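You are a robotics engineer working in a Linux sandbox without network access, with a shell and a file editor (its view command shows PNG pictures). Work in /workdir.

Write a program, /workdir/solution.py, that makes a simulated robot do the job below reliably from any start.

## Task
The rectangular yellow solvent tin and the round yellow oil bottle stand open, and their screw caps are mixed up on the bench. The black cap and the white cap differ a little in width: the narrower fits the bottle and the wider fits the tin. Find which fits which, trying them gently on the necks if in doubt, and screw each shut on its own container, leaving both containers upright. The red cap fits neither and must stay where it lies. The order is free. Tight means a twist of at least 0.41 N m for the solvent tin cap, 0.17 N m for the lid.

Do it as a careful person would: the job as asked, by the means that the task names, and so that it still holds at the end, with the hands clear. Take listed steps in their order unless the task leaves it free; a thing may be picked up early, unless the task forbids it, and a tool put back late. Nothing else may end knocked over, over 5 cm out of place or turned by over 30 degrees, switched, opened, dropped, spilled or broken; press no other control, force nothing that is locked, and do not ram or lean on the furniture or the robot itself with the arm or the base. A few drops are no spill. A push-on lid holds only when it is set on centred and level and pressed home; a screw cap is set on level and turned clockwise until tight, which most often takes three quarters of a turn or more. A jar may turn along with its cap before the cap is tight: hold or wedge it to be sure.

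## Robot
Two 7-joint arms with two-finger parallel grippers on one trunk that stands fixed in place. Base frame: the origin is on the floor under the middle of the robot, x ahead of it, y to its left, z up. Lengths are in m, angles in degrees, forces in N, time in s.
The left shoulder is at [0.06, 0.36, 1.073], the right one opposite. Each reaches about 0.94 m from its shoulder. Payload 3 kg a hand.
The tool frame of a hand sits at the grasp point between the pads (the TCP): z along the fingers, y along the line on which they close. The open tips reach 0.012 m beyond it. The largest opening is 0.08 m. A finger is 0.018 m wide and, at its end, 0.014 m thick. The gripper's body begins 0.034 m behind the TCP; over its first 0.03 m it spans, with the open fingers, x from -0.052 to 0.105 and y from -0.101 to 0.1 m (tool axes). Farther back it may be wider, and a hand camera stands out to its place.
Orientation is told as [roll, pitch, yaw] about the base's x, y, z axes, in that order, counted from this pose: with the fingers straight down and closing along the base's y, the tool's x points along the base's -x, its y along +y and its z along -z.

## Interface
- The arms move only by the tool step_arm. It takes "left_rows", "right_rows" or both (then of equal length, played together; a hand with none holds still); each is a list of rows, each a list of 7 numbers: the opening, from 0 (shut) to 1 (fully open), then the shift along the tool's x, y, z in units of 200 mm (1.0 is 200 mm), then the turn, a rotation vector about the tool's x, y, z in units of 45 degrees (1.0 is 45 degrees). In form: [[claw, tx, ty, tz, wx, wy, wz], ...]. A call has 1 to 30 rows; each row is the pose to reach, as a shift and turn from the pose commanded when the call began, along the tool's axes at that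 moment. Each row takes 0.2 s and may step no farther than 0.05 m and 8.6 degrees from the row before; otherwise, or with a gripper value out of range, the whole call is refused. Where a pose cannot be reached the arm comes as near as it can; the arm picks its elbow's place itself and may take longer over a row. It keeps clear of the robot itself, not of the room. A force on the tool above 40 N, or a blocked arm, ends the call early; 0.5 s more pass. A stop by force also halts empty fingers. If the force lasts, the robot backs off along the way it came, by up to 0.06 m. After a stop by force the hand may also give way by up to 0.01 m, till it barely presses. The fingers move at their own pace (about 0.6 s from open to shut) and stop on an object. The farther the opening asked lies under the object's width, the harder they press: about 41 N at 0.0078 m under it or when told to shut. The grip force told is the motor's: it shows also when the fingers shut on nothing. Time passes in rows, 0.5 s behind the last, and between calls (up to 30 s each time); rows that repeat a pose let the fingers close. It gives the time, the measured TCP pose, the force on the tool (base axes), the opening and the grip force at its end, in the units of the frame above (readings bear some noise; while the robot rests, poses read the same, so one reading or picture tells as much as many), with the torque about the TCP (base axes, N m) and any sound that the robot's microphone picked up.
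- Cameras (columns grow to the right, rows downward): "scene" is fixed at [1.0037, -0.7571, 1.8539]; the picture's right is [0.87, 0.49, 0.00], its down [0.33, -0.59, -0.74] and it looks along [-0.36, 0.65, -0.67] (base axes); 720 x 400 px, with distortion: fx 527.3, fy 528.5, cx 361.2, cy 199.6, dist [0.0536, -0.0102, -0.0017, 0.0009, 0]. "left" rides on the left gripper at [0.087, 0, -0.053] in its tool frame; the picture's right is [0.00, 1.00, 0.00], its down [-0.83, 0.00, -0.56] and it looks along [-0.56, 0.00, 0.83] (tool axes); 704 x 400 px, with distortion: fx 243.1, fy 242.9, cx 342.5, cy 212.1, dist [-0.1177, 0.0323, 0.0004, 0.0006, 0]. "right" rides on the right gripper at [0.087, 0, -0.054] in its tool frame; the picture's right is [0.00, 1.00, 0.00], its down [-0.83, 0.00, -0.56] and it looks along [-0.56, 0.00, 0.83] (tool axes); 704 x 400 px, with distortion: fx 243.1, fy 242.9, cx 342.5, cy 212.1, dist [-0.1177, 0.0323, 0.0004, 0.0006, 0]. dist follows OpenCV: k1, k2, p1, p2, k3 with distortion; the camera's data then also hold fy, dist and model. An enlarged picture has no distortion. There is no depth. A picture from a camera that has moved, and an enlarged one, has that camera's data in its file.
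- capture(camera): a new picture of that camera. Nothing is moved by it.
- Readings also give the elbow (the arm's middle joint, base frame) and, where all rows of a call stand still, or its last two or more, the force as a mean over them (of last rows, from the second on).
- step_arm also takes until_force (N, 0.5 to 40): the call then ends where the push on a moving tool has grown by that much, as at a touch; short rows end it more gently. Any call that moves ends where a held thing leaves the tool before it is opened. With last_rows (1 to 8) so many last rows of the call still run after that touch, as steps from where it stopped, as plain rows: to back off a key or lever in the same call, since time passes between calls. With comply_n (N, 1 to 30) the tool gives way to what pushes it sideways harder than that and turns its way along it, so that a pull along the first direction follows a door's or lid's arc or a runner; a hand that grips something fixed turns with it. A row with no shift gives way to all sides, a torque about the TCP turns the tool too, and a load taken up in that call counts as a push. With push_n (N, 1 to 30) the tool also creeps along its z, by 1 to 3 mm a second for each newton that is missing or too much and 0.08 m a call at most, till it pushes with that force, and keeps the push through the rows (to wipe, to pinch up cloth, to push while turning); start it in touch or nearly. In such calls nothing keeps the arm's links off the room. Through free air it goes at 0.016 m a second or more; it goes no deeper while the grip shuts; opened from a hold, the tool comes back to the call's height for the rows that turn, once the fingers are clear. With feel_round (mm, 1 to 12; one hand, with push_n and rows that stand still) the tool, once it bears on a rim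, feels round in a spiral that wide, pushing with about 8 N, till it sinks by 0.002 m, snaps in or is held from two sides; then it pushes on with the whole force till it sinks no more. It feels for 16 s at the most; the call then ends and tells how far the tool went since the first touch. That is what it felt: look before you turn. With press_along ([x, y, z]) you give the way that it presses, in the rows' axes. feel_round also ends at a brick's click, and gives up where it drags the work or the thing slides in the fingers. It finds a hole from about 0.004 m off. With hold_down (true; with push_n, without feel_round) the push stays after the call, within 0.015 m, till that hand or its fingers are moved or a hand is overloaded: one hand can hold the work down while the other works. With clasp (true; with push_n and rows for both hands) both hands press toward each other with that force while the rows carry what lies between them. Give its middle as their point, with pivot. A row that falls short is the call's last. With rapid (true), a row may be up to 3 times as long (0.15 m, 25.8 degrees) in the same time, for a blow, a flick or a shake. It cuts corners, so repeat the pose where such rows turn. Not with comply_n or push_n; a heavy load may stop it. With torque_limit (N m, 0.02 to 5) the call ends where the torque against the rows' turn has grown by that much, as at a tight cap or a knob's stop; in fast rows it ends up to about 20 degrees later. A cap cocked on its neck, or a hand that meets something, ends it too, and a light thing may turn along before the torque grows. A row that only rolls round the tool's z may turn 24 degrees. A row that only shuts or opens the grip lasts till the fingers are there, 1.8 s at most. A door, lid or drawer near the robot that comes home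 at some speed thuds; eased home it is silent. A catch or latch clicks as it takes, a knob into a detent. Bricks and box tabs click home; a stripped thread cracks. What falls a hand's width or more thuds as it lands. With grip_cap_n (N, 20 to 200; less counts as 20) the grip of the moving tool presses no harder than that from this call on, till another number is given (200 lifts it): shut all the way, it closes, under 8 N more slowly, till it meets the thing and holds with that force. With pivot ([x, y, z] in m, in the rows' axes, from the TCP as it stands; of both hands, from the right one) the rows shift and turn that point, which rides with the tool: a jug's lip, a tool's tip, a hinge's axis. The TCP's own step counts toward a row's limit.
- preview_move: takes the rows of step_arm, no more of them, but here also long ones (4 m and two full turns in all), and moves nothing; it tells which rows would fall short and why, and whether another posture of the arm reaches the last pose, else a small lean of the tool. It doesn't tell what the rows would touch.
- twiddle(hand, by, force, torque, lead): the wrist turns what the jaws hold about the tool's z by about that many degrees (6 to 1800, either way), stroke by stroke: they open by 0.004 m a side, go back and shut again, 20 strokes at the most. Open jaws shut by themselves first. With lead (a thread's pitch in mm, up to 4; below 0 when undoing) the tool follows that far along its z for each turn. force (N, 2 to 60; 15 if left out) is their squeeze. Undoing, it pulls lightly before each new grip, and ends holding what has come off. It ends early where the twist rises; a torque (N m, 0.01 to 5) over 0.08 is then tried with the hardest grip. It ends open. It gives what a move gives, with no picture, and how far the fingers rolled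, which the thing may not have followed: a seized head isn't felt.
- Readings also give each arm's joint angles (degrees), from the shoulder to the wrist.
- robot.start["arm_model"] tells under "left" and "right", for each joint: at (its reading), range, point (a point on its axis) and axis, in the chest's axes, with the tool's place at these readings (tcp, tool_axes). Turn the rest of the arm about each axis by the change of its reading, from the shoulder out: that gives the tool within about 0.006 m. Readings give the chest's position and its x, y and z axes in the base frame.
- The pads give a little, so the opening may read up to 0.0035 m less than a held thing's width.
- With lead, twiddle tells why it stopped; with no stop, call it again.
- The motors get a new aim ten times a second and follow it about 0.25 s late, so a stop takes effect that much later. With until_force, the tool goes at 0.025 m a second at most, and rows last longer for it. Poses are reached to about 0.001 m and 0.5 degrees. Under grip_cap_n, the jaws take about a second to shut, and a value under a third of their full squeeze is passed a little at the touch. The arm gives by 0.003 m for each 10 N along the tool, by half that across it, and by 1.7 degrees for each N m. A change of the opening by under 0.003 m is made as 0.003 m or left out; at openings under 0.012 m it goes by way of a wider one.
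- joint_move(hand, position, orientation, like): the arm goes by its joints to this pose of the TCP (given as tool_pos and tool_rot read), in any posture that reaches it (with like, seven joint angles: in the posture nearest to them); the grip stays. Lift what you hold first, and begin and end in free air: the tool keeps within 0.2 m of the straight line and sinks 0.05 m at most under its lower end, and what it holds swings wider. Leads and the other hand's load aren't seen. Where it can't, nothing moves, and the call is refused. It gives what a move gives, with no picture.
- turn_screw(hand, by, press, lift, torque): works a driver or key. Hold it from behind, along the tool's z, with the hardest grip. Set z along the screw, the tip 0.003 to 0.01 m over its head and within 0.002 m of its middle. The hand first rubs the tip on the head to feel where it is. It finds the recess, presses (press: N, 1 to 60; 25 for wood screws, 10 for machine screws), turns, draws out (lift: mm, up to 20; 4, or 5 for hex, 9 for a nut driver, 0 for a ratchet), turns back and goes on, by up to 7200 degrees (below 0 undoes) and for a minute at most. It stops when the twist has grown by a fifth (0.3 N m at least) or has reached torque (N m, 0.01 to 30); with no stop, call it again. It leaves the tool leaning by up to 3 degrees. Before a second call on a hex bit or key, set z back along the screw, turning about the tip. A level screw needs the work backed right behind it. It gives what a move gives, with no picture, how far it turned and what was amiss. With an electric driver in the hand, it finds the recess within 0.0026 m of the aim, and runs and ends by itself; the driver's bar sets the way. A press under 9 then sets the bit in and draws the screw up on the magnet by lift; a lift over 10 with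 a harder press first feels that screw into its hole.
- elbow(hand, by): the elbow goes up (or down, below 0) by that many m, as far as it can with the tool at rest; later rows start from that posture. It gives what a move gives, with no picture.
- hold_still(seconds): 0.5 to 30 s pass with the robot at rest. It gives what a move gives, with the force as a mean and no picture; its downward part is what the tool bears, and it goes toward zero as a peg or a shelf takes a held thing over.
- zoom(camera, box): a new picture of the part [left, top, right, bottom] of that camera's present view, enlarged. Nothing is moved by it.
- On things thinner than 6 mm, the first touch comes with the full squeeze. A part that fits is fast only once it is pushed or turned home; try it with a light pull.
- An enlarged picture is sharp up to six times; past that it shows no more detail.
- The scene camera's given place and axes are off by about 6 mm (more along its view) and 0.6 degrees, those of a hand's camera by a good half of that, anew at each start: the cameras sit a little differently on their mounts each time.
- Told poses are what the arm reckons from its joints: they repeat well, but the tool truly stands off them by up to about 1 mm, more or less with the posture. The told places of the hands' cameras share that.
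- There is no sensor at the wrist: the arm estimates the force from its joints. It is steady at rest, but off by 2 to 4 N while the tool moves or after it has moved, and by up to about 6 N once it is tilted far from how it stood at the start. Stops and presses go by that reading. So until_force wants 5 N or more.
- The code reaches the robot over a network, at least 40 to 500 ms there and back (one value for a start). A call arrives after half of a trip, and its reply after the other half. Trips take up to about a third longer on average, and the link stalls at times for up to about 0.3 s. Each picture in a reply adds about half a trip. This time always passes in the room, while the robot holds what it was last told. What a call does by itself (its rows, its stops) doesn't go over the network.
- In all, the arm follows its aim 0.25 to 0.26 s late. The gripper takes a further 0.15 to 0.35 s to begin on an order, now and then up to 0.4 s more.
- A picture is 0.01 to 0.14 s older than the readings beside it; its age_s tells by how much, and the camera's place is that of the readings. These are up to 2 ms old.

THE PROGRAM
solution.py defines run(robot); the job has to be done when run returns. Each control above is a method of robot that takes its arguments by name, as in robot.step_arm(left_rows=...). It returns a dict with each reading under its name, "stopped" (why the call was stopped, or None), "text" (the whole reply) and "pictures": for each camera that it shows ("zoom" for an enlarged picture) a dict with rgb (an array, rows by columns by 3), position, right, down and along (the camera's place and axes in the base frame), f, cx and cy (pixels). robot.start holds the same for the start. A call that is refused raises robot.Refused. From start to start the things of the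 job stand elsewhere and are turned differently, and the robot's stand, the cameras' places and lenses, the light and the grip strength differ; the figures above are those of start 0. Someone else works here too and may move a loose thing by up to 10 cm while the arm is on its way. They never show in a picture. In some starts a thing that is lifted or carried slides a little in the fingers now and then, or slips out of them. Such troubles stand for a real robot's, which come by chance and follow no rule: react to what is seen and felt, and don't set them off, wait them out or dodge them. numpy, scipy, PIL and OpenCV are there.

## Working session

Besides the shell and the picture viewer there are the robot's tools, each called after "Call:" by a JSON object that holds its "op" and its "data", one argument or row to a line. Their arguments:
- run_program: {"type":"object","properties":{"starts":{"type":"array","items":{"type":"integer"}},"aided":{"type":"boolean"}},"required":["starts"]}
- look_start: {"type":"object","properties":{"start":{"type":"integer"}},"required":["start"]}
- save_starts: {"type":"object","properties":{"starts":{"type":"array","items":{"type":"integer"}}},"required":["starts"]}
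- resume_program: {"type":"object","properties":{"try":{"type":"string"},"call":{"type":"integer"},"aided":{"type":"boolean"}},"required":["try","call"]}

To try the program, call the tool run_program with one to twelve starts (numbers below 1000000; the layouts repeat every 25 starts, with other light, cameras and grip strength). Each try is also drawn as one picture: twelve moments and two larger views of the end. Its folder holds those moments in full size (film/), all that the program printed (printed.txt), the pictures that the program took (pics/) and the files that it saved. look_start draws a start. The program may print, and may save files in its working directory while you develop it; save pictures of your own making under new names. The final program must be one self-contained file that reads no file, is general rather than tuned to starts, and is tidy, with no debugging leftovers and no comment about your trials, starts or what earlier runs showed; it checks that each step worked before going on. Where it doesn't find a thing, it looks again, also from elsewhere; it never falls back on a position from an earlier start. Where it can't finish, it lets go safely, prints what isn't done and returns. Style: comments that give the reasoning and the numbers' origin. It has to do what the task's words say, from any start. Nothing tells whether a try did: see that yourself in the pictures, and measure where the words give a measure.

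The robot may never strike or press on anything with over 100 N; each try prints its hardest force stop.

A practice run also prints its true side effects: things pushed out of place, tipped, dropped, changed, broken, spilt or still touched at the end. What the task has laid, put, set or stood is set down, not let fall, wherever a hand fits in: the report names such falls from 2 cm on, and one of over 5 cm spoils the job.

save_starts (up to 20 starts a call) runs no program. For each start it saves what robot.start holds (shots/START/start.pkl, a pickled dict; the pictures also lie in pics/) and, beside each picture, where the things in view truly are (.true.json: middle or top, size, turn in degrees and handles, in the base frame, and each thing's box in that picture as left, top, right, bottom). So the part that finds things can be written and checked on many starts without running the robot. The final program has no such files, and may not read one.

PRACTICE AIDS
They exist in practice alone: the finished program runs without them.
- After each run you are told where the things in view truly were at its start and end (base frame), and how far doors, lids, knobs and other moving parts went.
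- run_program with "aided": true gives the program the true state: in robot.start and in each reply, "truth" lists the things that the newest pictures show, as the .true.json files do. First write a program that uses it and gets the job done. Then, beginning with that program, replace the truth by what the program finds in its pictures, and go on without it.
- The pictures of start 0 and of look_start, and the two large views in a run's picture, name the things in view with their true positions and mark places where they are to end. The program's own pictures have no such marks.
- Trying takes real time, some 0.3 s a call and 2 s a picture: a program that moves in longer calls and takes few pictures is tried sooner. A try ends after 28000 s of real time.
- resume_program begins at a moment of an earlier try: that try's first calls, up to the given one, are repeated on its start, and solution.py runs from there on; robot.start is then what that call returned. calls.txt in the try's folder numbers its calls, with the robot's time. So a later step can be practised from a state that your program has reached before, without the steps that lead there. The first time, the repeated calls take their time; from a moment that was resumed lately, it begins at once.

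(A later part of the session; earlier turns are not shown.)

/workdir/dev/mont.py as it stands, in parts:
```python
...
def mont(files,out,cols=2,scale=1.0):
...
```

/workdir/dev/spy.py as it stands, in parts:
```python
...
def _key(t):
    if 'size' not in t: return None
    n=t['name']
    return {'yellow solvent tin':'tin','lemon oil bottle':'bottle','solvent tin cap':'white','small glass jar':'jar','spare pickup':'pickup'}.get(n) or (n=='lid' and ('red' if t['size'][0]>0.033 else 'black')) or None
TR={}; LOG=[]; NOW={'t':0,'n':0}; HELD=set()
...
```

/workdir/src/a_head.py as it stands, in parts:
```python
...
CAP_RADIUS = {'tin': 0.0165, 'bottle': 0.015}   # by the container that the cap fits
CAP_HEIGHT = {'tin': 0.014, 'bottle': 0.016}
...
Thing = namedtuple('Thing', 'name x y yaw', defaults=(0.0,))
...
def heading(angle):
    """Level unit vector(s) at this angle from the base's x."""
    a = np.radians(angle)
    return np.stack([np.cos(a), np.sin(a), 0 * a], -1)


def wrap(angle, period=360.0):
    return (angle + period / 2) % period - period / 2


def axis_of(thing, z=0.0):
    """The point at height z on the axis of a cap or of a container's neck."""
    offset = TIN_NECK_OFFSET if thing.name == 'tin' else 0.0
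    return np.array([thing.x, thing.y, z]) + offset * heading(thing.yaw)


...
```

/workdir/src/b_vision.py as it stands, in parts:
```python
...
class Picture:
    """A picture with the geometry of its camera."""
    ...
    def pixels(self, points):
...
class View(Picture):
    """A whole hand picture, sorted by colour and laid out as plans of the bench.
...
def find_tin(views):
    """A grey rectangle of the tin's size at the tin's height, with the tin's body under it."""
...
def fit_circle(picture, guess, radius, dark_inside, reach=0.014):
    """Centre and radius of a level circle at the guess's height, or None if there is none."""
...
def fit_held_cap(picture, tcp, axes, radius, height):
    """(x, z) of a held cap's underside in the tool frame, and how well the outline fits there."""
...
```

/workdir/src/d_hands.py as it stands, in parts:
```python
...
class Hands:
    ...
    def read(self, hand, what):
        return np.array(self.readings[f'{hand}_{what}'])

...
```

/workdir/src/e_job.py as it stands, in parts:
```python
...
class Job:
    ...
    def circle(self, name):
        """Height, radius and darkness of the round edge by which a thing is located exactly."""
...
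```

Call:
{"op": "run_program", "data": {
  "starts": [12,7],
  "aided": true
}}

```text
start 12: the program ran to its end; ended at 733 s after 355 calls; force stops 0; side effects: none; picture: runs/013_start12/film.png
truly, at the start (base frame, m): yellow solvent tin middle [0.684, 0.033, 0.951], turned -4.0 degrees; lemon oil bottle middle [0.756, -0.286, 0.934], turned -72.0 degrees; lid middle [0.65, 0.149, 0.868], turned -90.0 degrees; solvent tin cap middle [0.65, -0.271, 0.867], turned -90.0 degrees; small glass jar middle [0.66, -0.4, 0.895], turned -90.0 degrees; lid middle [0.62, -0.071, 0.871], turned -90.0 degrees
truly, at the end (base frame, m): yellow solvent tin middle [0.684, 0.032, 0.951], turned -4.0 degrees; lemon oil bottle middle [0.757, -0.286, 0.934], turned -74.0 degrees; small glass jar middle [0.66, -0.4, 0.895], turned -90.0 degrees; lid middle [0.757, -0.286, 1.003], turned -16.0 degrees; spare pickup middle [0.685, -0.5, 0.868], turned -98.0 degrees; spare pickup middle [0.745, -0.591, 0.868], turned -78.0 degrees
truly, parts that move: soldering station switch turns from -14 (shut) to 14 (open) degrees: -14 at the start, -14 to -14 on the way, -14 at the end; heat dial turns from 0 (shut) to 240 (open) degrees: 0 at the start, 0 to 0 on the way, 0 at the end
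.0967]
  713 #342 !MOVED pickup [0.685, -0.5, 0.868] -98.0 -> [0.745, -0.591, 0.868] -78.0 tilt 0 since 713.2 [0.4801, 0.4479, 1.1992] [0.7543, -0.2874, 1.0967]
  715 #343 !MOVED pickup [0.745, -0.591, 0.868] -78.0 -> [0.685, -0.5, 0.868] -98.0 tilt 0 since 713.2 [0.4803, 0.4478, 1.1993] [0.7125, -0.2865, 1.1189]
  715 #343 !MOVED pickup [0.685, -0.5, 0.868] -98.0 -> [0.745, -0.591, 0.868] -78.0 tilt 0 since 714.6 [0.4803, 0.4478, 1.1993] [0.7125, -0.2865, 1.1189]
  715 #344 !MOVED pickup [0.745, -0.591, 0.868] -78.0 -> [0.685, -0.5, 0.868] -98.0 tilt 0 since 714.6 [0.4803, 0.4478, 1.1993] [0.7125, -0.2865, 1.1189]
  715 #344 !MOVED pickup [0.685, -0.5, 0.868] -98.0 -> [0.745, -0.591, 0.868] -78.0 tilt 0 since 714.6 [0.4803, 0.4478, 1.1993] [0.7125, -0.2865, 1.1189]
  715 #345 !MOVED pickup [0.745, -0.591, 0.868] -78.0 -> [0.685, -0.5, 0.868] -98.0 tilt 0 since 714.6 [0.4803, 0.4478, 1.1993] [0.7125, -0.2865, 1.1189]
  715 #345 !MOVED pickup [0.685, -0.5, 0.868] -98.0 -> [0.745, -0.591, 0.868] -78.0 tilt 0 since 714.6 [0.4803, 0.4478, 1.1993] [0.7125, -0.2865, 1.1189]
  715 #345    sight r bottle ('-13.5,-0.8', 'r13.24') 0.54 0.78
  719 #346 !MOVED pickup [0.745, -0.591, 0.868] -78.0 -> [0.685, -0.5, 0.868] -98.0 tilt 0 since 714.6 [0.48, 0.4479, 1.1994] [0.4815, -0.4502, 1.2002]
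  719 #346 !MOVED pickup [0.685, -0.5, 0.868] -98.0 -> [0.745, -0.591, 0.868] -78.0 tilt 0 since 719.2 [0.48, 0.4479, 1.1994] [0.4815, -0.4502, 1.2002]
  727 #350 !MOVED pickup [0.745, -0.591, 0.868] -78.0 -> [0.685, -0.5, 0.868] -98.0 tilt 0 since 719.2 [0.64, 0.1209, 1.2696] [0.6412, -0.4185, 1.2699]
  727 #350 !MOVED pickup [0.685, -0.5, 0.868] -98.0 -> [0.745, -0.591, 0.868] -78.0 tilt 0 since 727.3 [0.64, 0.1209, 1.2696] [0.6412, -0.4185, 1.2699]
  727 #351 !MOVED pickup [0.745, -0.591, 0.868] -78.0 -> [0.685, -0.5, 0.868] -98.0 tilt 0 since 727.3 [0.64, 0.1209, 1.2696] [0.6412, -0.4185, 1.2699]
  727 #351 !MOVED pickup [0.685, -0.5, 0.868] -98.0 -> [0.745, -0.591, 0.868] -78.0 tilt 0 since 727.3 [0.64, 0.1209, 1.2696] [0.6412, -0.4185, 1.2699]
  727 #352 !MOVED pickup [0.745, -0.591, 0.868] -78.0 -> [0.685, -0.5, 0.868] -98.0 tilt 0 since 727.3 [0.64, 0.1209, 1.2696] [0.6412, -0.4185, 1.2699]
  733 #353 !MOVED pickup [0.685, -0.5, 0.868] -98.0 -> [0.745, -0.591, 0.868] -78.0 tilt 0 since 732.8 [0.4805, 0.4491, 1.201] [0.4802, -0.4514, 1.1998]
  733 #353 survey tin:3.5,0.5,0° bot:-1.9,2.6 red:1.0,-1.5
  733 #353 PLAN 0s []
Both containers are shut tight and in their places.

start 7: the program ran to its end; ended at 696 s after 274 calls; force stops 0; side effects: none; picture: runs/013_start7/film.png
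truly, at the start (base frame, m): yellow solvent tin middle [0.768, 0.428, 0.951], turned -16.0 degrees; lemon oil bottle middle [0.718, -0.048, 0.934], turned 115.0 degrees; solvent tin cap middle [0.75, -0.13, 0.867], turned -90.0 degrees; lid middle [0.72, 0.07, 0.871], turned -90.0 degrees
truly, at the end (base frame, m): yellow solvent tin middle [0.768, 0.428, 0.951], turned -16.0 degrees; lemon oil bottle middle [0.711, -0.026, 0.934], turned 115.0 degrees; small glass jar middle [0.76, -0.4, 0.895], turned -90.0 degrees
truly, parts that move: kitchen scale tare button slides from 0 (shut) to 2 (open) mm: -0 at the start, -0 to -0 on the way, -0 at the end
here it was
  400 #196 survey tin:0.4,-0.0,0° bot:-0.7,0.8 whi:-0.6,-0.7 red:-3.7,-0.0
  400 #196 PLAN 23s Rbot>(0.83,-0.05)p35 Rwhi>(0.71,-0.25) Ltin>(0.73,-0.10,-44)p20H [r tin -60 c0.1]
  400 #196 SHIFT Rbot>(0.83,-0.05)p35
  426 #199    sight r bottle None 0.27 0.46
  426 #200    sight r bottle None 0.25 0.42
Starting over: the bottle is not where it was
  442 #208 survey tin:0.4,-0.0,0° bot:-0.7,0.8 whi:-0.6,-0.7 red:-3.7,-0.0
  442 #208 PLAN 25s Rbot>(0.83,-0.05)p35 Rwhi>(0.71,-0.25) Ltin>(0.73,-0.10,-44)p20H [r tin -60 c0.1]
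  442 #208 SHIFT Rbot>(0.83,-0.05)p35
  472 #211    sight r bottle None 0.28 0.38
  472 #212    sight r bottle None 0.27 0.33
Starting over: the bottle is not where it was
  488 #220 survey tin:0.4,-0.0,0° bot:-0.7,0.8 whi:-0.6,-0.7 red:-3.0,-1.5
  488 #220 PLAN 28s Rbot>(0.83,-0.05)p35 Rwhi>(0.71,-0.25) Ltin>(0.73,-0.10,-44)p20H [r tin -60 c0.1]
  488 #220 SHIFT Rbot>(0.83,-0.05)p35
  519 #223    sight r bottle None 0.25 0.40
  519 #224    sight r bottle None 0.27 0.49
Starting over: the bottle is not where it was
  534 #232 survey tin:0.4,-0.0,0° bot:-0.7,0.8 whi:-0.6,-0.7 red:-3.1,-0.6
  534 #232 PLAN 25s Rbot>(0.83,-0.05)p35 Rwhi>(0.71,-0.25) Ltin>(0.73,-0.10,-44)p20H [r tin -60 c0.1]
  534 #232 SHIFT Rbot>(0.83,-0.05)p35
  562 #235    sight r bottle None 0.28 0.47
  562 #236    sight r bottle None 0.27 0.56
Starting over: the bottle is not where it was
  576 #244 survey tin:0.4,-0.0,0° bot:-0.7,0.8 whi:-0.6,-0.7 red:-3.3,-1.3
  576 #244 PLAN 25s Rbot>(0.83,-0.05)p35 Rwhi>(0.71,-0.25) Ltin>(0.73,-0.10,-44)p20H [r tin -60 c0.1]
  576 #244 SHIFT Rbot>(0.83,-0.05)p35
  605 #247    sight r bottle None 0.24 0.42
  605 #248    sight r bottle None 0.25 0.46
Starting over: the bottle is not where it was
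  621 #256 survey tin:0.4,-0.0,0° bot:-0.7,0.8 whi:-0.6,-0.7 red:-3.1,-2.5
  621 #256 PLAN 24s Rbot>(0.83,-0.05)p35 Rwhi>(0.71,-0.25) Ltin>(0.73,-0.10,-44)p20H [r tin -60 c0.1]
  621 #256 SHIFT Rbot>(0.83,-0.05)p35
  648 #259    sight r bottle None 0.25 0.46
  648 #260    sight r bottle None 0.25 0.43
Starting over: the bottle is not where it was
  664 #268 survey tin:0.4,-0.0,0° bot:-0.7,0.8 whi:-0.6,-0.7 red:-1.5,-0.5
  664 #268 PLAN 23s Rbot>(0.83,-0.05)p35 Rwhi>(0.71,-0.25) Ltin>(0.73,-0.10,-44)p20H [r tin -60 c0.1]
  664 #268 SHIFT Rbot>(0.83,-0.05)p35
  690 #271    sight r bottle None 0.25 0.49
  690 #272    sight r bottle None 0.26 0.43
Starting over: the bottle is not where it was
Not done: the tin is not screwed shut
```

```bash
cd /workdir; sed -i "s/,'spare pickup':'pickup'//" dev/spy.py; grep -v pickup runs/013_start12/printed.txt | cut -c1-220; grep -v pickup runs/013_start7/printed.txt | cut -c1-220 | head -48
```

```text
   12 #7 survey tin:2.3,0.3,-2° bot:-1.2,0.3 whi:-1.1,1.4 bla:-0.4,1.0 red:-0.8,2.1
   17 #9    sight l tin ('-0.4,0.2,-2°', 'r11.63') 0.91 1.00
   20 #11    sight l tin ('-1.1,-0.1,-2°', 'r11.61') 0.99 1.00
   23 #13    sight l tin ('-1.0,-1.2,-2°', 'r11.64') 0.96 1.00
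   23 #13   calib left tin [ 1.5 -0.1 -0.6] res 0.18 -0.0,-0.7,-2°
   31 #16    sight r bottle ('0.5,-0.8', 'r10.72') 0.94 1.00
   34 #18    sight r bottle ('0.8,-0.3', 'r10.74') 0.95 1.00
   38 #20    sight r bottle ('0.3,0.6', 'r10.69') 0.93 1.00
   38 #20   calib right bottle [-0.7 -0.  -0.7] res 0.15 -0.3,-0.2
   45 #23    sight r white ('-0.8,-0.3', 'r16.25') 0.77 0.97
   51 #26    sight l black ('0.9,0.8', 'r14.81') 0.87 0.97
the black cap is 29.6 mm wide and goes on the bottle, the white cap is 32.5 mm wide and goes on the tin
   68 #34 survey tin:-0.0,-0.7,-2° bot:-0.3,-0.2 whi:-0.8,-0.3 bla:0.9,0.8 red:0.0,-2.0
   68 #34 PLAN 2s Ltin>(0.62,0.05,-69) [r tin -75 c0.0]
   68 #34 SHIFT Ltin>(0.62,0.05,-69)
Starting over: the tin is not where it was
   90 #44 survey tin:-0.0,-0.7,-2° bot:-0.3,-0.2 whi:-0.8,-0.3 bla:0.9,0.8 red:-0.7,-1.1
   90 #44 PLAN 1s Ltin>(0.62,0.05,-69) [r tin -75 c0.0]
   90 #44 SHIFT Ltin>(0.62,0.05,-69)
   95 #47    sight l tin ('-0.2,0.2,0°', 'r11.60') 0.99 1.00
  108 #54    grip left 0.0611 [ 48.   32.8 -26.6  82.7  15.3  68.1  15.3] [ 24.4  21.1 129.8]
  108 #54   took tin 0.0611 33.2
  120 #58    touch +4.0 [ 0.8 -0.2 -0.3]
Starting over: the tin is not where it was
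  140 #70 survey tin:1.5,0.7,-1° bot:-0.3,-0.2 whi:-0.8,-0.3 bla:0.9,0.8 red:0.6,-4.0
  140 #70 PLAN 0s [r tin -76 c0.0]
  140 #70 CLOSE [r tin -76 c0.0]
  148 #74    sight r tin ('-0.5,-0.2,-1°', 'r11.50') 1.00 1.00
  155 #77    sight r tin ('-1.4,-0.2,-1°', 'r11.55') 1.00 1.00
  158 #79    sight r tin ('-1.4,-0.6,-1°', 'r11.50') 0.99 1.00
  162 #81    sight r tin ('-0.9,-0.6,-1°', 'r11.46') 1.00 1.00
  162 #81   calib right tin [-0.8 -0.  -0.1] res 0.09 -1.1,-0.2,-1°
  166 #84    sight r tin ('-0.1,-0.3,-1°', 'r11.51') 0.93 0.99
  178 #86    grip left 0.0611 [   0.5   16.3   15.9  125.3   98.5   52.6 -140.1] [ 22.5  33.6 135.4]
  183 #89    sight r white ('0.2,-0.4', 'r16.36') 0.76 0.96
  193 #92    sight r white ('-1.0,0.3', 'r16.37') 0.76 0.90
  203 #98   took white 0.0319 32.9
  213 #103    sight r tin ('0.0,0.3,-1°', 'r11.52') 1.00 1.00
  220 #107    touch +8.6 [ 0.8 -1.2  1.2]
  220 #107   seated [ 0.  0. 14.] 0.59 z 1.0526
  296 #145   screwed 271 0.50 0.47 0.55 0.58 0.50 0.55 0.68 0.65 0.78
  326 #159 survey tin:0.0,0.3,0° bot:-0.3,-0.2 bla:0.9,0.8 red:1.3,-2.8
  326 #159 PLAN 7s Ltin>(0.68,0.03,+72) Rbot>(0.62,-0.15) [l bot 75 c0.0]
  326 #159 SHIFT Ltin>(0.68,0.03,+72)
Starting over: the tin is not where it was
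  355 #169 survey tin:0.0,0.3,0° bot:-0.3,-0.2 bla:0.9,0.8 red:0.8,-3.2
  355 #169 PLAN 4s Ltin>(0.68,0.03,+72) Rbot>(0.62,-0.15) [l bot 75 c0.0]
  355 #169 SHIFT Ltin>(0.68,0.03,+72)
  375 #177    grip left 0.0611 [ 17.6  19.1  12.8 100.9  -5.   60.8 -43.8] [ 22.5  28.8 134.5]
  375 #177   took tin 0.0611 33.2
  386 #181    touch +4.1 [ 0.2 -0.7 -0.7]
Starting over: the tin is not where it was
  407 #193 survey tin:2.3,0.5,0° bot:-0.3,-0.2 bla:0.9,0.8 red:-0.6,-4.0
  407 #193 PLAN 1s Rbot>(0.62,-0.15) [l bot 75 c0.0]
  407 #193 SHIFT Rbot>(0.62,-0.15)
  411 #196    sight r bottle ('-0.9,-0.9', 'r10.66') 0.95 1.00
  422 #200   took bottle 0.0232 33.1
  433 #204    touch +4.5 [-1.5 -1.6 -0.6]
  438 #209    sight r bottle ('-0.6,-0.5', 'r10.67') 0.97 1.00
  442 #210 CLOSE [l bot 75 c0.0]
Starting over: the tin seems to have been moved
  473 #223 survey tin:3.5,0.5,0° bot:-0.6,-0.5 bla:0.9,0.8 red:-1.2,6.0
  473 #223 PLAN 0s [l bot 75 c0.0]
  473 #223 CLOSE [l bot 75 c0.0]
  481 #227    sight l bottle ('0.2,0.7', 'r10.72') 0.98 0.99
  488 #230    sight l bottle ('-0.2,0.4', 'r10.67') 0.96 1.00
  492 #232    sight l bottle ('-0.1,0.8', 'r10.68') 0.98 0.97
  496 #234    sight l bottle ('0.1,0.8', 'r10.68') 0.97 1.00
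  496 #234   calib left bottle [ 1.9 -0.1 -0.7] res 0.11 0.1,0.5
  501 #238    sight l bottle ('-0.8,0.0', 'r10.69') 0.97 0.99
  515 #241    grip right 0.0614 [  -2.2   17.8    9.8  126.4   94.    58.7 -141.5] [ 23.4 -35.3 134.9]
  517 #244    sight l black ('0.5,0.2', 'r14.75') 0.85 0.99
  528 #247    sight l black ('-0.4,0.1', 'r13.99') 0.75 0.71
  534 #249   took black 0.0288 33.0
  541 #253    sight l bottle ('-0.3,1.0', 'r10.74') 0.93 0.90
  549 #258    touch +3.9 [-0.9 -0.5  3.6]
  549 #258   seated [ 0.   0.  14.8] 0.57 z 1.0137
  650 #312   screwed 306 0.30 0.39 0.40
  681 #326 survey tin:3.5,0.5,0° bot:-0.3,1.0 red:-1.2,3.9
  681 #326 PLAN 0s Rbot>(0.76,-0.29)
  681 #326 SHIFT Rbot>(0.76,-0.29)
  684 #329    sight r bottle ('-2.1,-0.4', 'r14.60') 0.71 0.78
  698 #336   took bottle 0.0288 32.8
  710 #340    touch +4.2 [-1.  -0.2 -0.3]
  715 #345    sight r bottle ('-13.5,-0.8', 'r13.24') 0.54 0.78
  733 #353 survey tin:3.5,0.5,0° bot:-1.9,2.6 red:1.0,-1.5
  733 #353 PLAN 0s []
Both containers are shut tight and in their places.
   11 #7 survey tin:1.5,-2.0,0° bot:0.8,-3.3 whi:1.3,-1.3 bla:-3.7,-1.3 red:-2.8,-0.9
   14 #9    sight l tin ('-0.5,0.5,0°', 'r11.38') 0.98 1.00
   17 #11    sight l tin ('-0.3,-0.3,0°', 'r11.43') 0.97 1.00
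   19 #13    sight l tin ('-0.2,-0.9,0°', 'r11.39') 1.00 1.00
   19 #13   calib left tin [-0.4 -0.1  1.8] res 0.20 0.4,-0.0,0°
   25 #16    sight r bottle ('2.0,-0.2', 'r10.68') 0.97 1.00
   28 #18    sight r bottle ('1.3,1.3', 'r10.69') 0.93 1.00
   30 #20    sight r bottle ('-0.4,1.8', 'r10.68') 0.95 0.94
   30 #20   calib right bottle [-2.   0.9 -0.2] res 0.06 -0.2,-0.4
   38 #23    sight r white ('-0.6,-0.7', 'r16.24') 0.82 0.97
   44 #26    sight l black ('-0.4,-0.5', 'r14.77') 0.87 0.94
the black cap is 29.5 mm wide and goes on the bottle, the white cap is 32.5 mm wide and goes on the tin
   60 #34 survey tin:0.4,-0.0,0° bot:-0.2,-0.4 whi:-0.6,-0.7 bla:-0.4,-0.5 red:-3.1,-1.3
   60 #34 PLAN 1s Rbot>(0.71,-0.03) [l bot 75 c0.0]
   60 #34 SHIFT Rbot>(0.71,-0.03)
   64 #37    sight r bottle ('-0.8,-0.6', 'r10.68') 0.95 1.00
   76 #44   took bottle 0.0235 38.8
   83 #48    touch +4.1 [0.6 0.5 5.7]
   88 #53    sight r bottle ('-0.5,-0.1', 'r10.68') 0.97 1.00
   92 #54 CLOSE [l bot 75 c0.0]
  100 #58    sight l bottle ('-0.1,1.0', 'r10.69') 0.98 1.00
  106 #61    sight l bottle ('-0.1,0.9', 'r10.68') 0.96 1.00
  109 #63    sight l bottle ('-0.1,1.1', 'r10.63') 0.98 1.00
  112 #65    sight l bottle ('-0.0,0.8', 'r10.64') 0.97 1.00
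  112 #65   calib left bottle [-0.5 -0.   2. ] res 0.13 -0.1,0.9
  117 #69    sight l bottle ('-0.3,1.7', 'r10.62') 0.97 0.97
  130 #72    grip right 0.0605 [   2.8   34.6   18.8  101.8   92.5   45.3 -133.4] [ 30.2 -32.2 128.9]
  134 #75    sight l black ('0.2,-0.2', 'r14.78') 0.85 0.97
  144 #78    sight l black ('-0.6,-0.2', 'r14.76') 0.62 0.79
  150 #81   took black 0.0286 38.5
  153 #83 !STOP stopped in row 1 (left hand): the held thing left the tool; the commanded pose is now the measured one
  153 #83 !TEXT heard: thud
Starting over: the left hand was stopped: stopped in row 1 (left hand): the held thing left the tool; the commanded pose is now the measured one
  180 #96 survey tin:0.4,-0.0,0° bot:-0.3,1.7 whi:-0.6,-0.7 bla:-2.2,-2.3 red:-3.7,-0.0
  180 #96 PLAN 0s [l bot 75 c0.0]
  180 #96 CLOSE [l bot 75 c0.0]
  187 #100    sight l bottle ('-0.8,0.7', 'r10.69') 0.97 1.00
  193 #103    sight l bottle ('-0.4,0.5', 'r10.70') 0.96 1.00
  196 #105    sight l bottle ('-0.6,0.5', 'r10.69') 0.98 1.00
  199 #107    sight l bottle ('-0.5,1.2', 'r10.61') 0.97 1.00
  199 #107   calib left bottle [-0.3 -0.4  2. ] res 0.21 -0.2,0.8
  205 #111    sight l bottle ('-0.7,1.0', 'r10.63') 0.97 0.99
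  217 #114    grip right 0.0605 [   3.1   34.3   18.5  102.1   92.5   44.9 -132.8] [ 30.1 -32.1 129. ]
  222 #117    sight l black ('0.7,0.4', 'r14.79') 0.80 0.96
  232 #120    sight l black ('-0.5,0.4', 'r14.80') 0.62 0.75
  238 #123   took black 0.0286 39.5
  246 #127    sight l bottle ('0.3,0.8', 'r10.65') 0.97 0.86
  255 #135    touch +3.5 [-2.5 -0.1  5.4]
```

View /workdir/runs/013_start12/film.png

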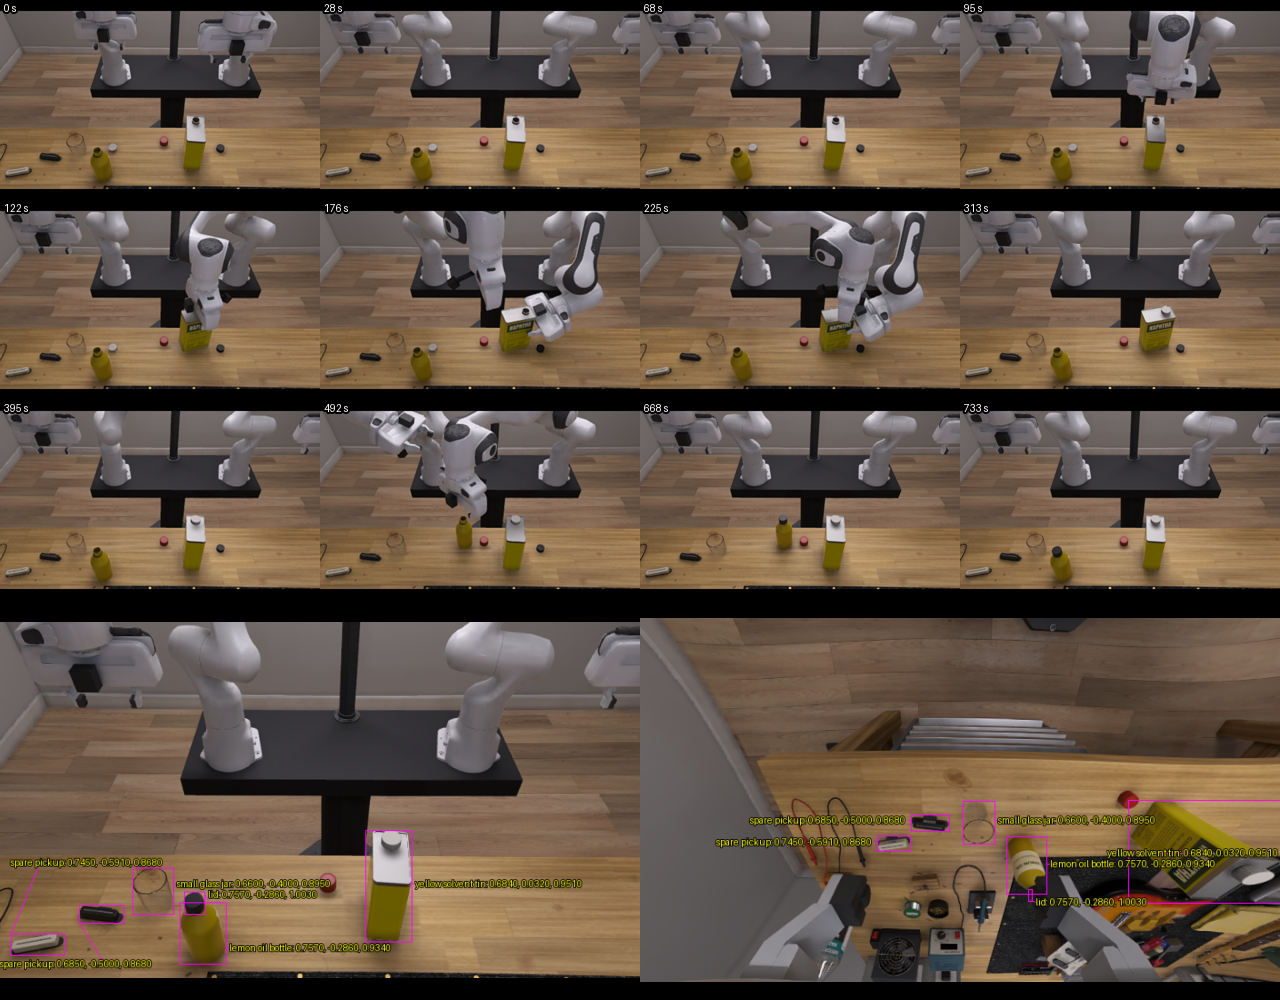

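```bash
cd /workdir; cat > dev/ld.py <<'EOF'
import pickle,glob,time,sys,os
exec(open('/workdir/src/a_head.py').read()+open('/workdir/src/b_vision.py').read()+open('/workdir/src/c_plan.py').read())
sys.path.insert(0,'/workdir'); from mont import mont
np.set_printoptions(precision=1,suppress=True,linewidth=200)
LEVEL=np.diag([-1.,1,-1])
def load(run):
    L=pickle.load(open(run+'/log.pkl','rb')); F=sorted(f for f in glob.glob(run+'/pics/*.png') if '/000_' not in f and 'scene' not in f)
    F.sort(key=lambda f:int(os.path.basename(f).split('_')[0]))
    assert len(F)>=len(L),(len(F),len(L))
    for e,f in zip(L,F):
        e['file']=f; e['run']=run; e['R']=Rotation.from_euler('xyz',e['rot'],degrees=True).as_matrix()@LEVEL
    return L
def data(e): return dict(e['pic'],rgb=cv2.imread(e['file'])[...,::-1].copy(),position=e['pic']['position']-e['R']@e['misfit'])
def true(e,k):
    w=e['truth'][k]; return Thing(k,*w['centre'][:2],float(wrap(w['yaw']+180)) if k=='tin' else 0.0)
def woods(L):
    W={}
    for e in L:
        if e['kind']=='capture' and e['hand'] not in W: W[e['hand']]=View(data(e)).wood
    return W
EOF
cat > dev/t1.py <<'EOF'
exec(open('dev/ld.py').read())
ims=[]
for run in sys.argv[1:]:
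    L=load(run); W=woods(L)
    for e in L:
        if e['kind']=='capture' and e['tag'].endswith(':tin'):
            v=View(data(e),W[e['hand']]); t,s=find_tin([v]); w=true(e,'tin')
            print(e['n'],'%.2f'%s,np.array([t.x-w.x,t.y-w.y])*1000,wrap(t.yaw-w.yaw))
            m=(np.dstack([v.layers['metal']]*3)*255).astype(np.uint8)
            ims+=[v.rgb[...,::-1].astype(np.uint8)[:330,150:550],m[:330,150:550]]
        if e['kind']=='zoom' and e['tag'].endswith('sight:right:bottle') and e['n'] in (329,345,199): ims.append(cv2.resize(data(e)['rgb'][...,::-1],(400,227)))
mont(ims,'v/a.png',4,1)
EOF
python3 dev/t1.py runs/013_start12 runs/013_start7
```

```text
36 0.51 [-24.8 -22.2] 90.0
46 0.53 [ 1.  -0.5] 0.0
62 0.51 [-30.2  16.2] 88.0
73 0.66 [-1.   0.7] -1.0
161 0.52 [-29.7  17. ] 90.0
171 0.54 [-1.   0.7] 0.0
185 0.50 [-19.6  25.5] -92.0
```

View /workdir/v/a.png

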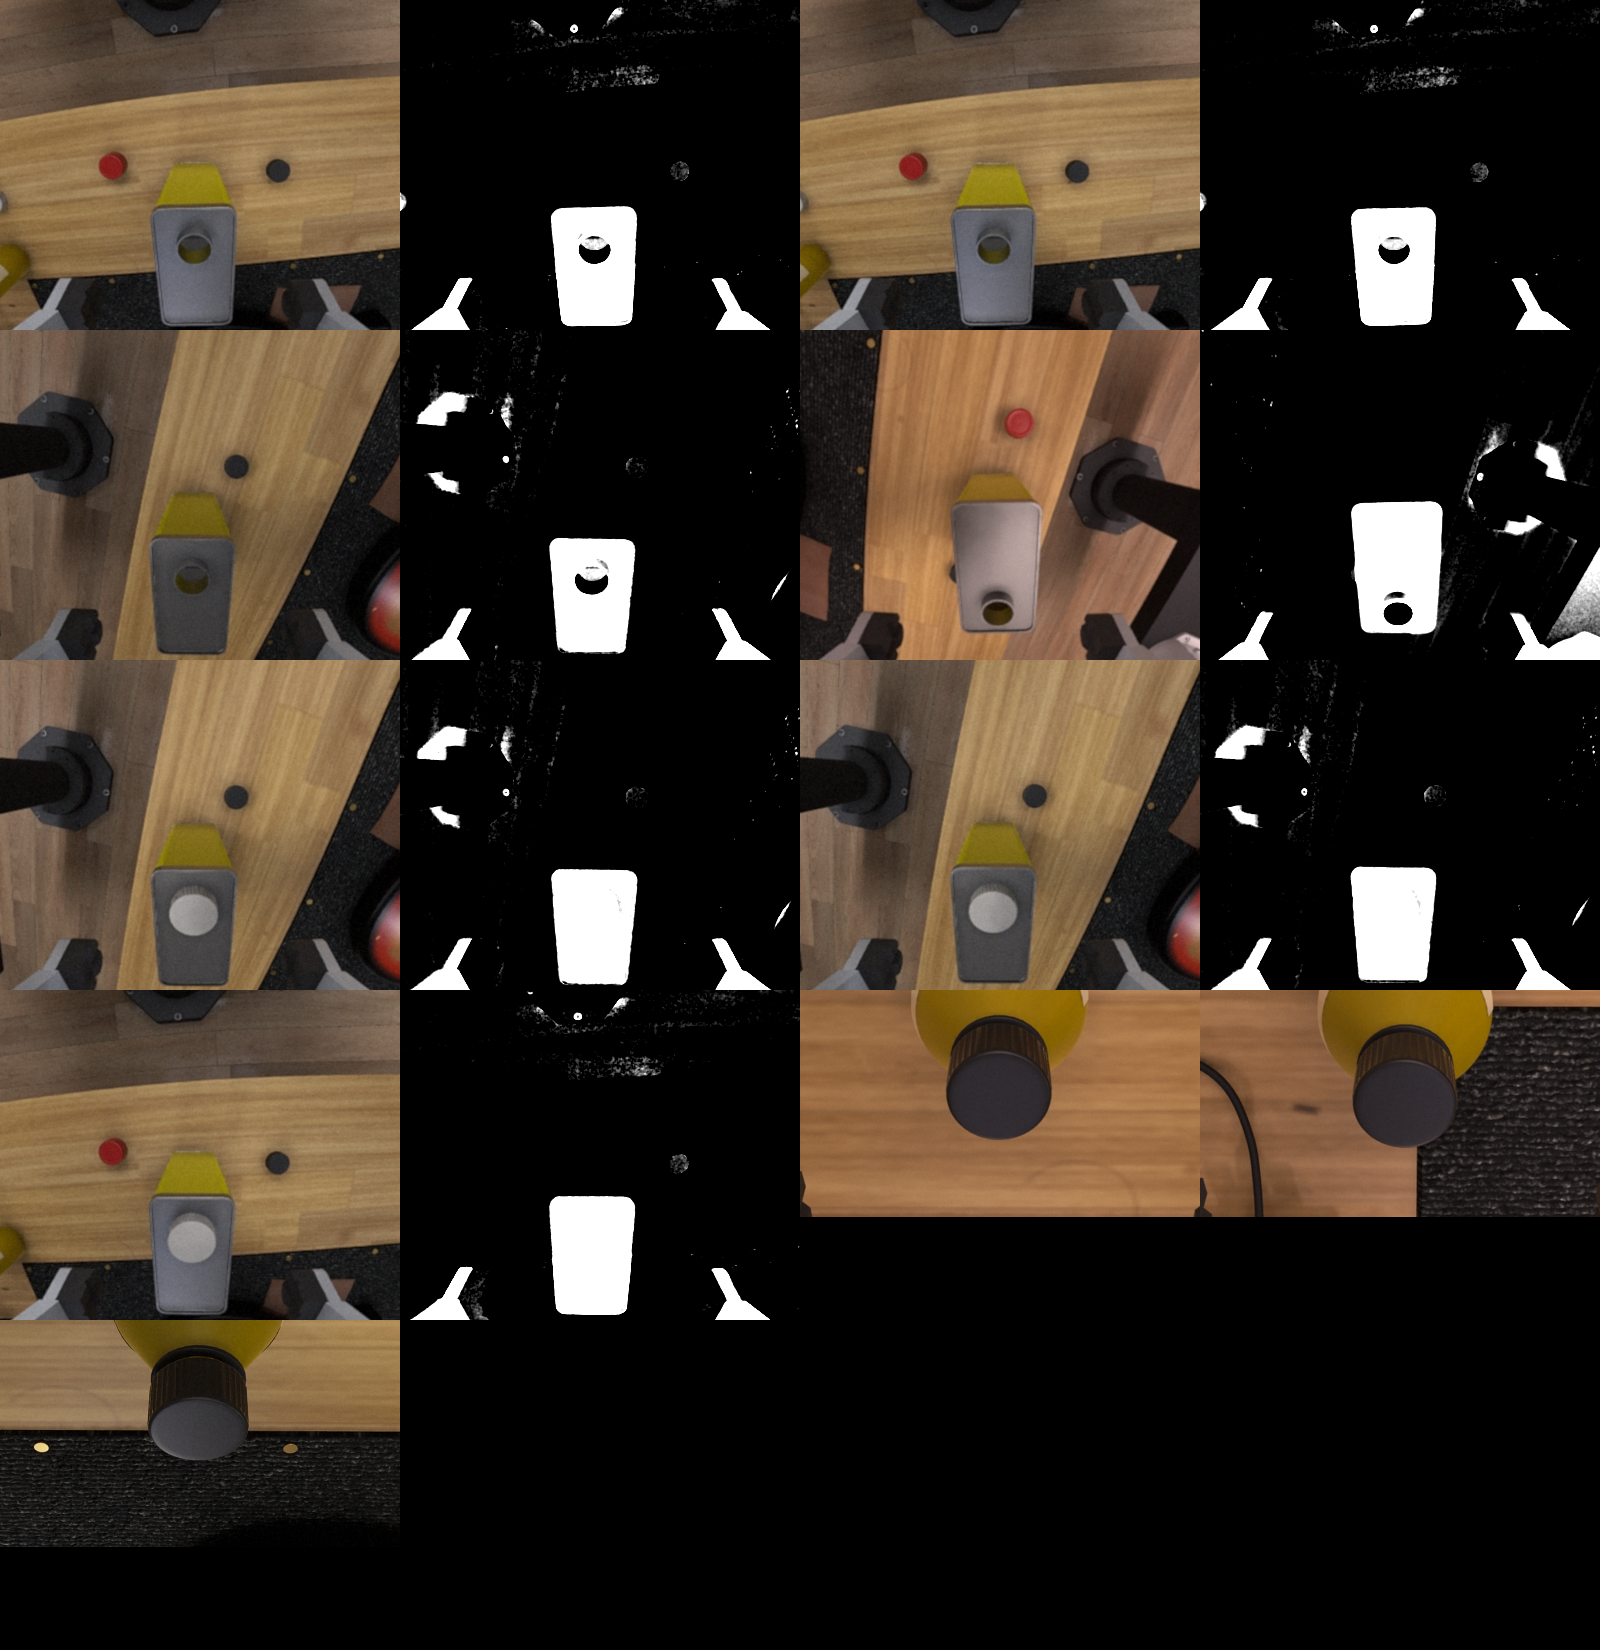

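```bash
cd /workdir; cat > dev/t2.py <<'EOF'
exec(open('dev/ld.py').read())
ims=[]
def draw(im,p,P,c):
    for u,v in p.pixels(P): cv2.circle(im,(int(round(u)),int(round(v))),1,c,-1)
for run in sys.argv[1:]:
    L=load(run)
    for e in L:
        if e['kind']!='zoom': continue
        k=e['tag'].split(':')[-1]; d=data(e); p=Picture(d); im=(255*(d['rgb'][...,::-1]/255.)**0.6).astype(np.uint8).copy()
        if 'seat' in e['tag'] and 'sight' not in e['tag']:
            held,s=fit_held_cap(p,np.array(e['pos']),e['R'],CAP_RADIUS[k],CAP_HEIGHT[k]); c=heading(np.arange(0,360,6.))*CAP_RADIUS[k]
            for z in(0,-CAP_HEIGHT[k]): draw(im,p,e['pos']+(c+held+[0,0,z])@e['R'].T,(0,255,0))
            t=e['truth']['white' if k=='tin' else 'black']; print(held*1000,s,(np.array(t['centre'])-e['pos'])@e['R']*1000,t['tilt'],t['foot_top_z'],e['pos'])
            ims.append(im)
        elif k in('white','black') and e['pos'][2]<1:
            z=0.874 if k=='white' else 0.876
            f=fit_circle(p,axis_of(true(e,k),z),0.01575,k=='black')
            if f: draw(im,p,f[0]+f[1]*heading(np.arange(0,360,6.)),(0,255,0))
            ims.append(im)
mont(ims,'v/a.png',3,0.8)
EOF
python3 dev/t2.py runs/013_start12 runs/013_start7;  grep -v pickup runs/013_start7/printed.txt | cut -c1-220 | sed -n 49,54p
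```

```text
[ 0.  0. 14.] 0.58577526 [-0.4  0.2  7.8] 0 [1.083, 1.097] [0.6134, 0.0749, 1.0978]
[ 0.   0.  14.8] 0.57077235 [-0.9  0.4  7.5] 1 [1.047, 1.063] [0.6204, -0.1472, 1.0625]
[ 0.   0.  14.4] 0.7119412 [-1.4 -0.6  8.3] 0 [1.048, 1.065] [0.7092, -0.0255, 1.0643]
  255 #135   seated [ 0.   0.  14.4] 0.71 z 1.0129
  321 #170   screwed 274 0.35 0.30 0.33 0.29 0.36 0.30 0.45
  350 #184 survey tin:0.4,-0.0,0° bot:-0.7,0.8 whi:-0.6,-0.7 red:-3.7,-0.0
  350 #184 PLAN 30s Rbot>(0.83,-0.05)p35 Rwhi>(0.71,-0.25) Ltin>(0.73,-0.10,-44)p20H [r tin -60 c0.1]
  350 #184 SHIFT Rbot>(0.83,-0.05)p35
  384 #187    sight r bottle None 0.25 0.46
```

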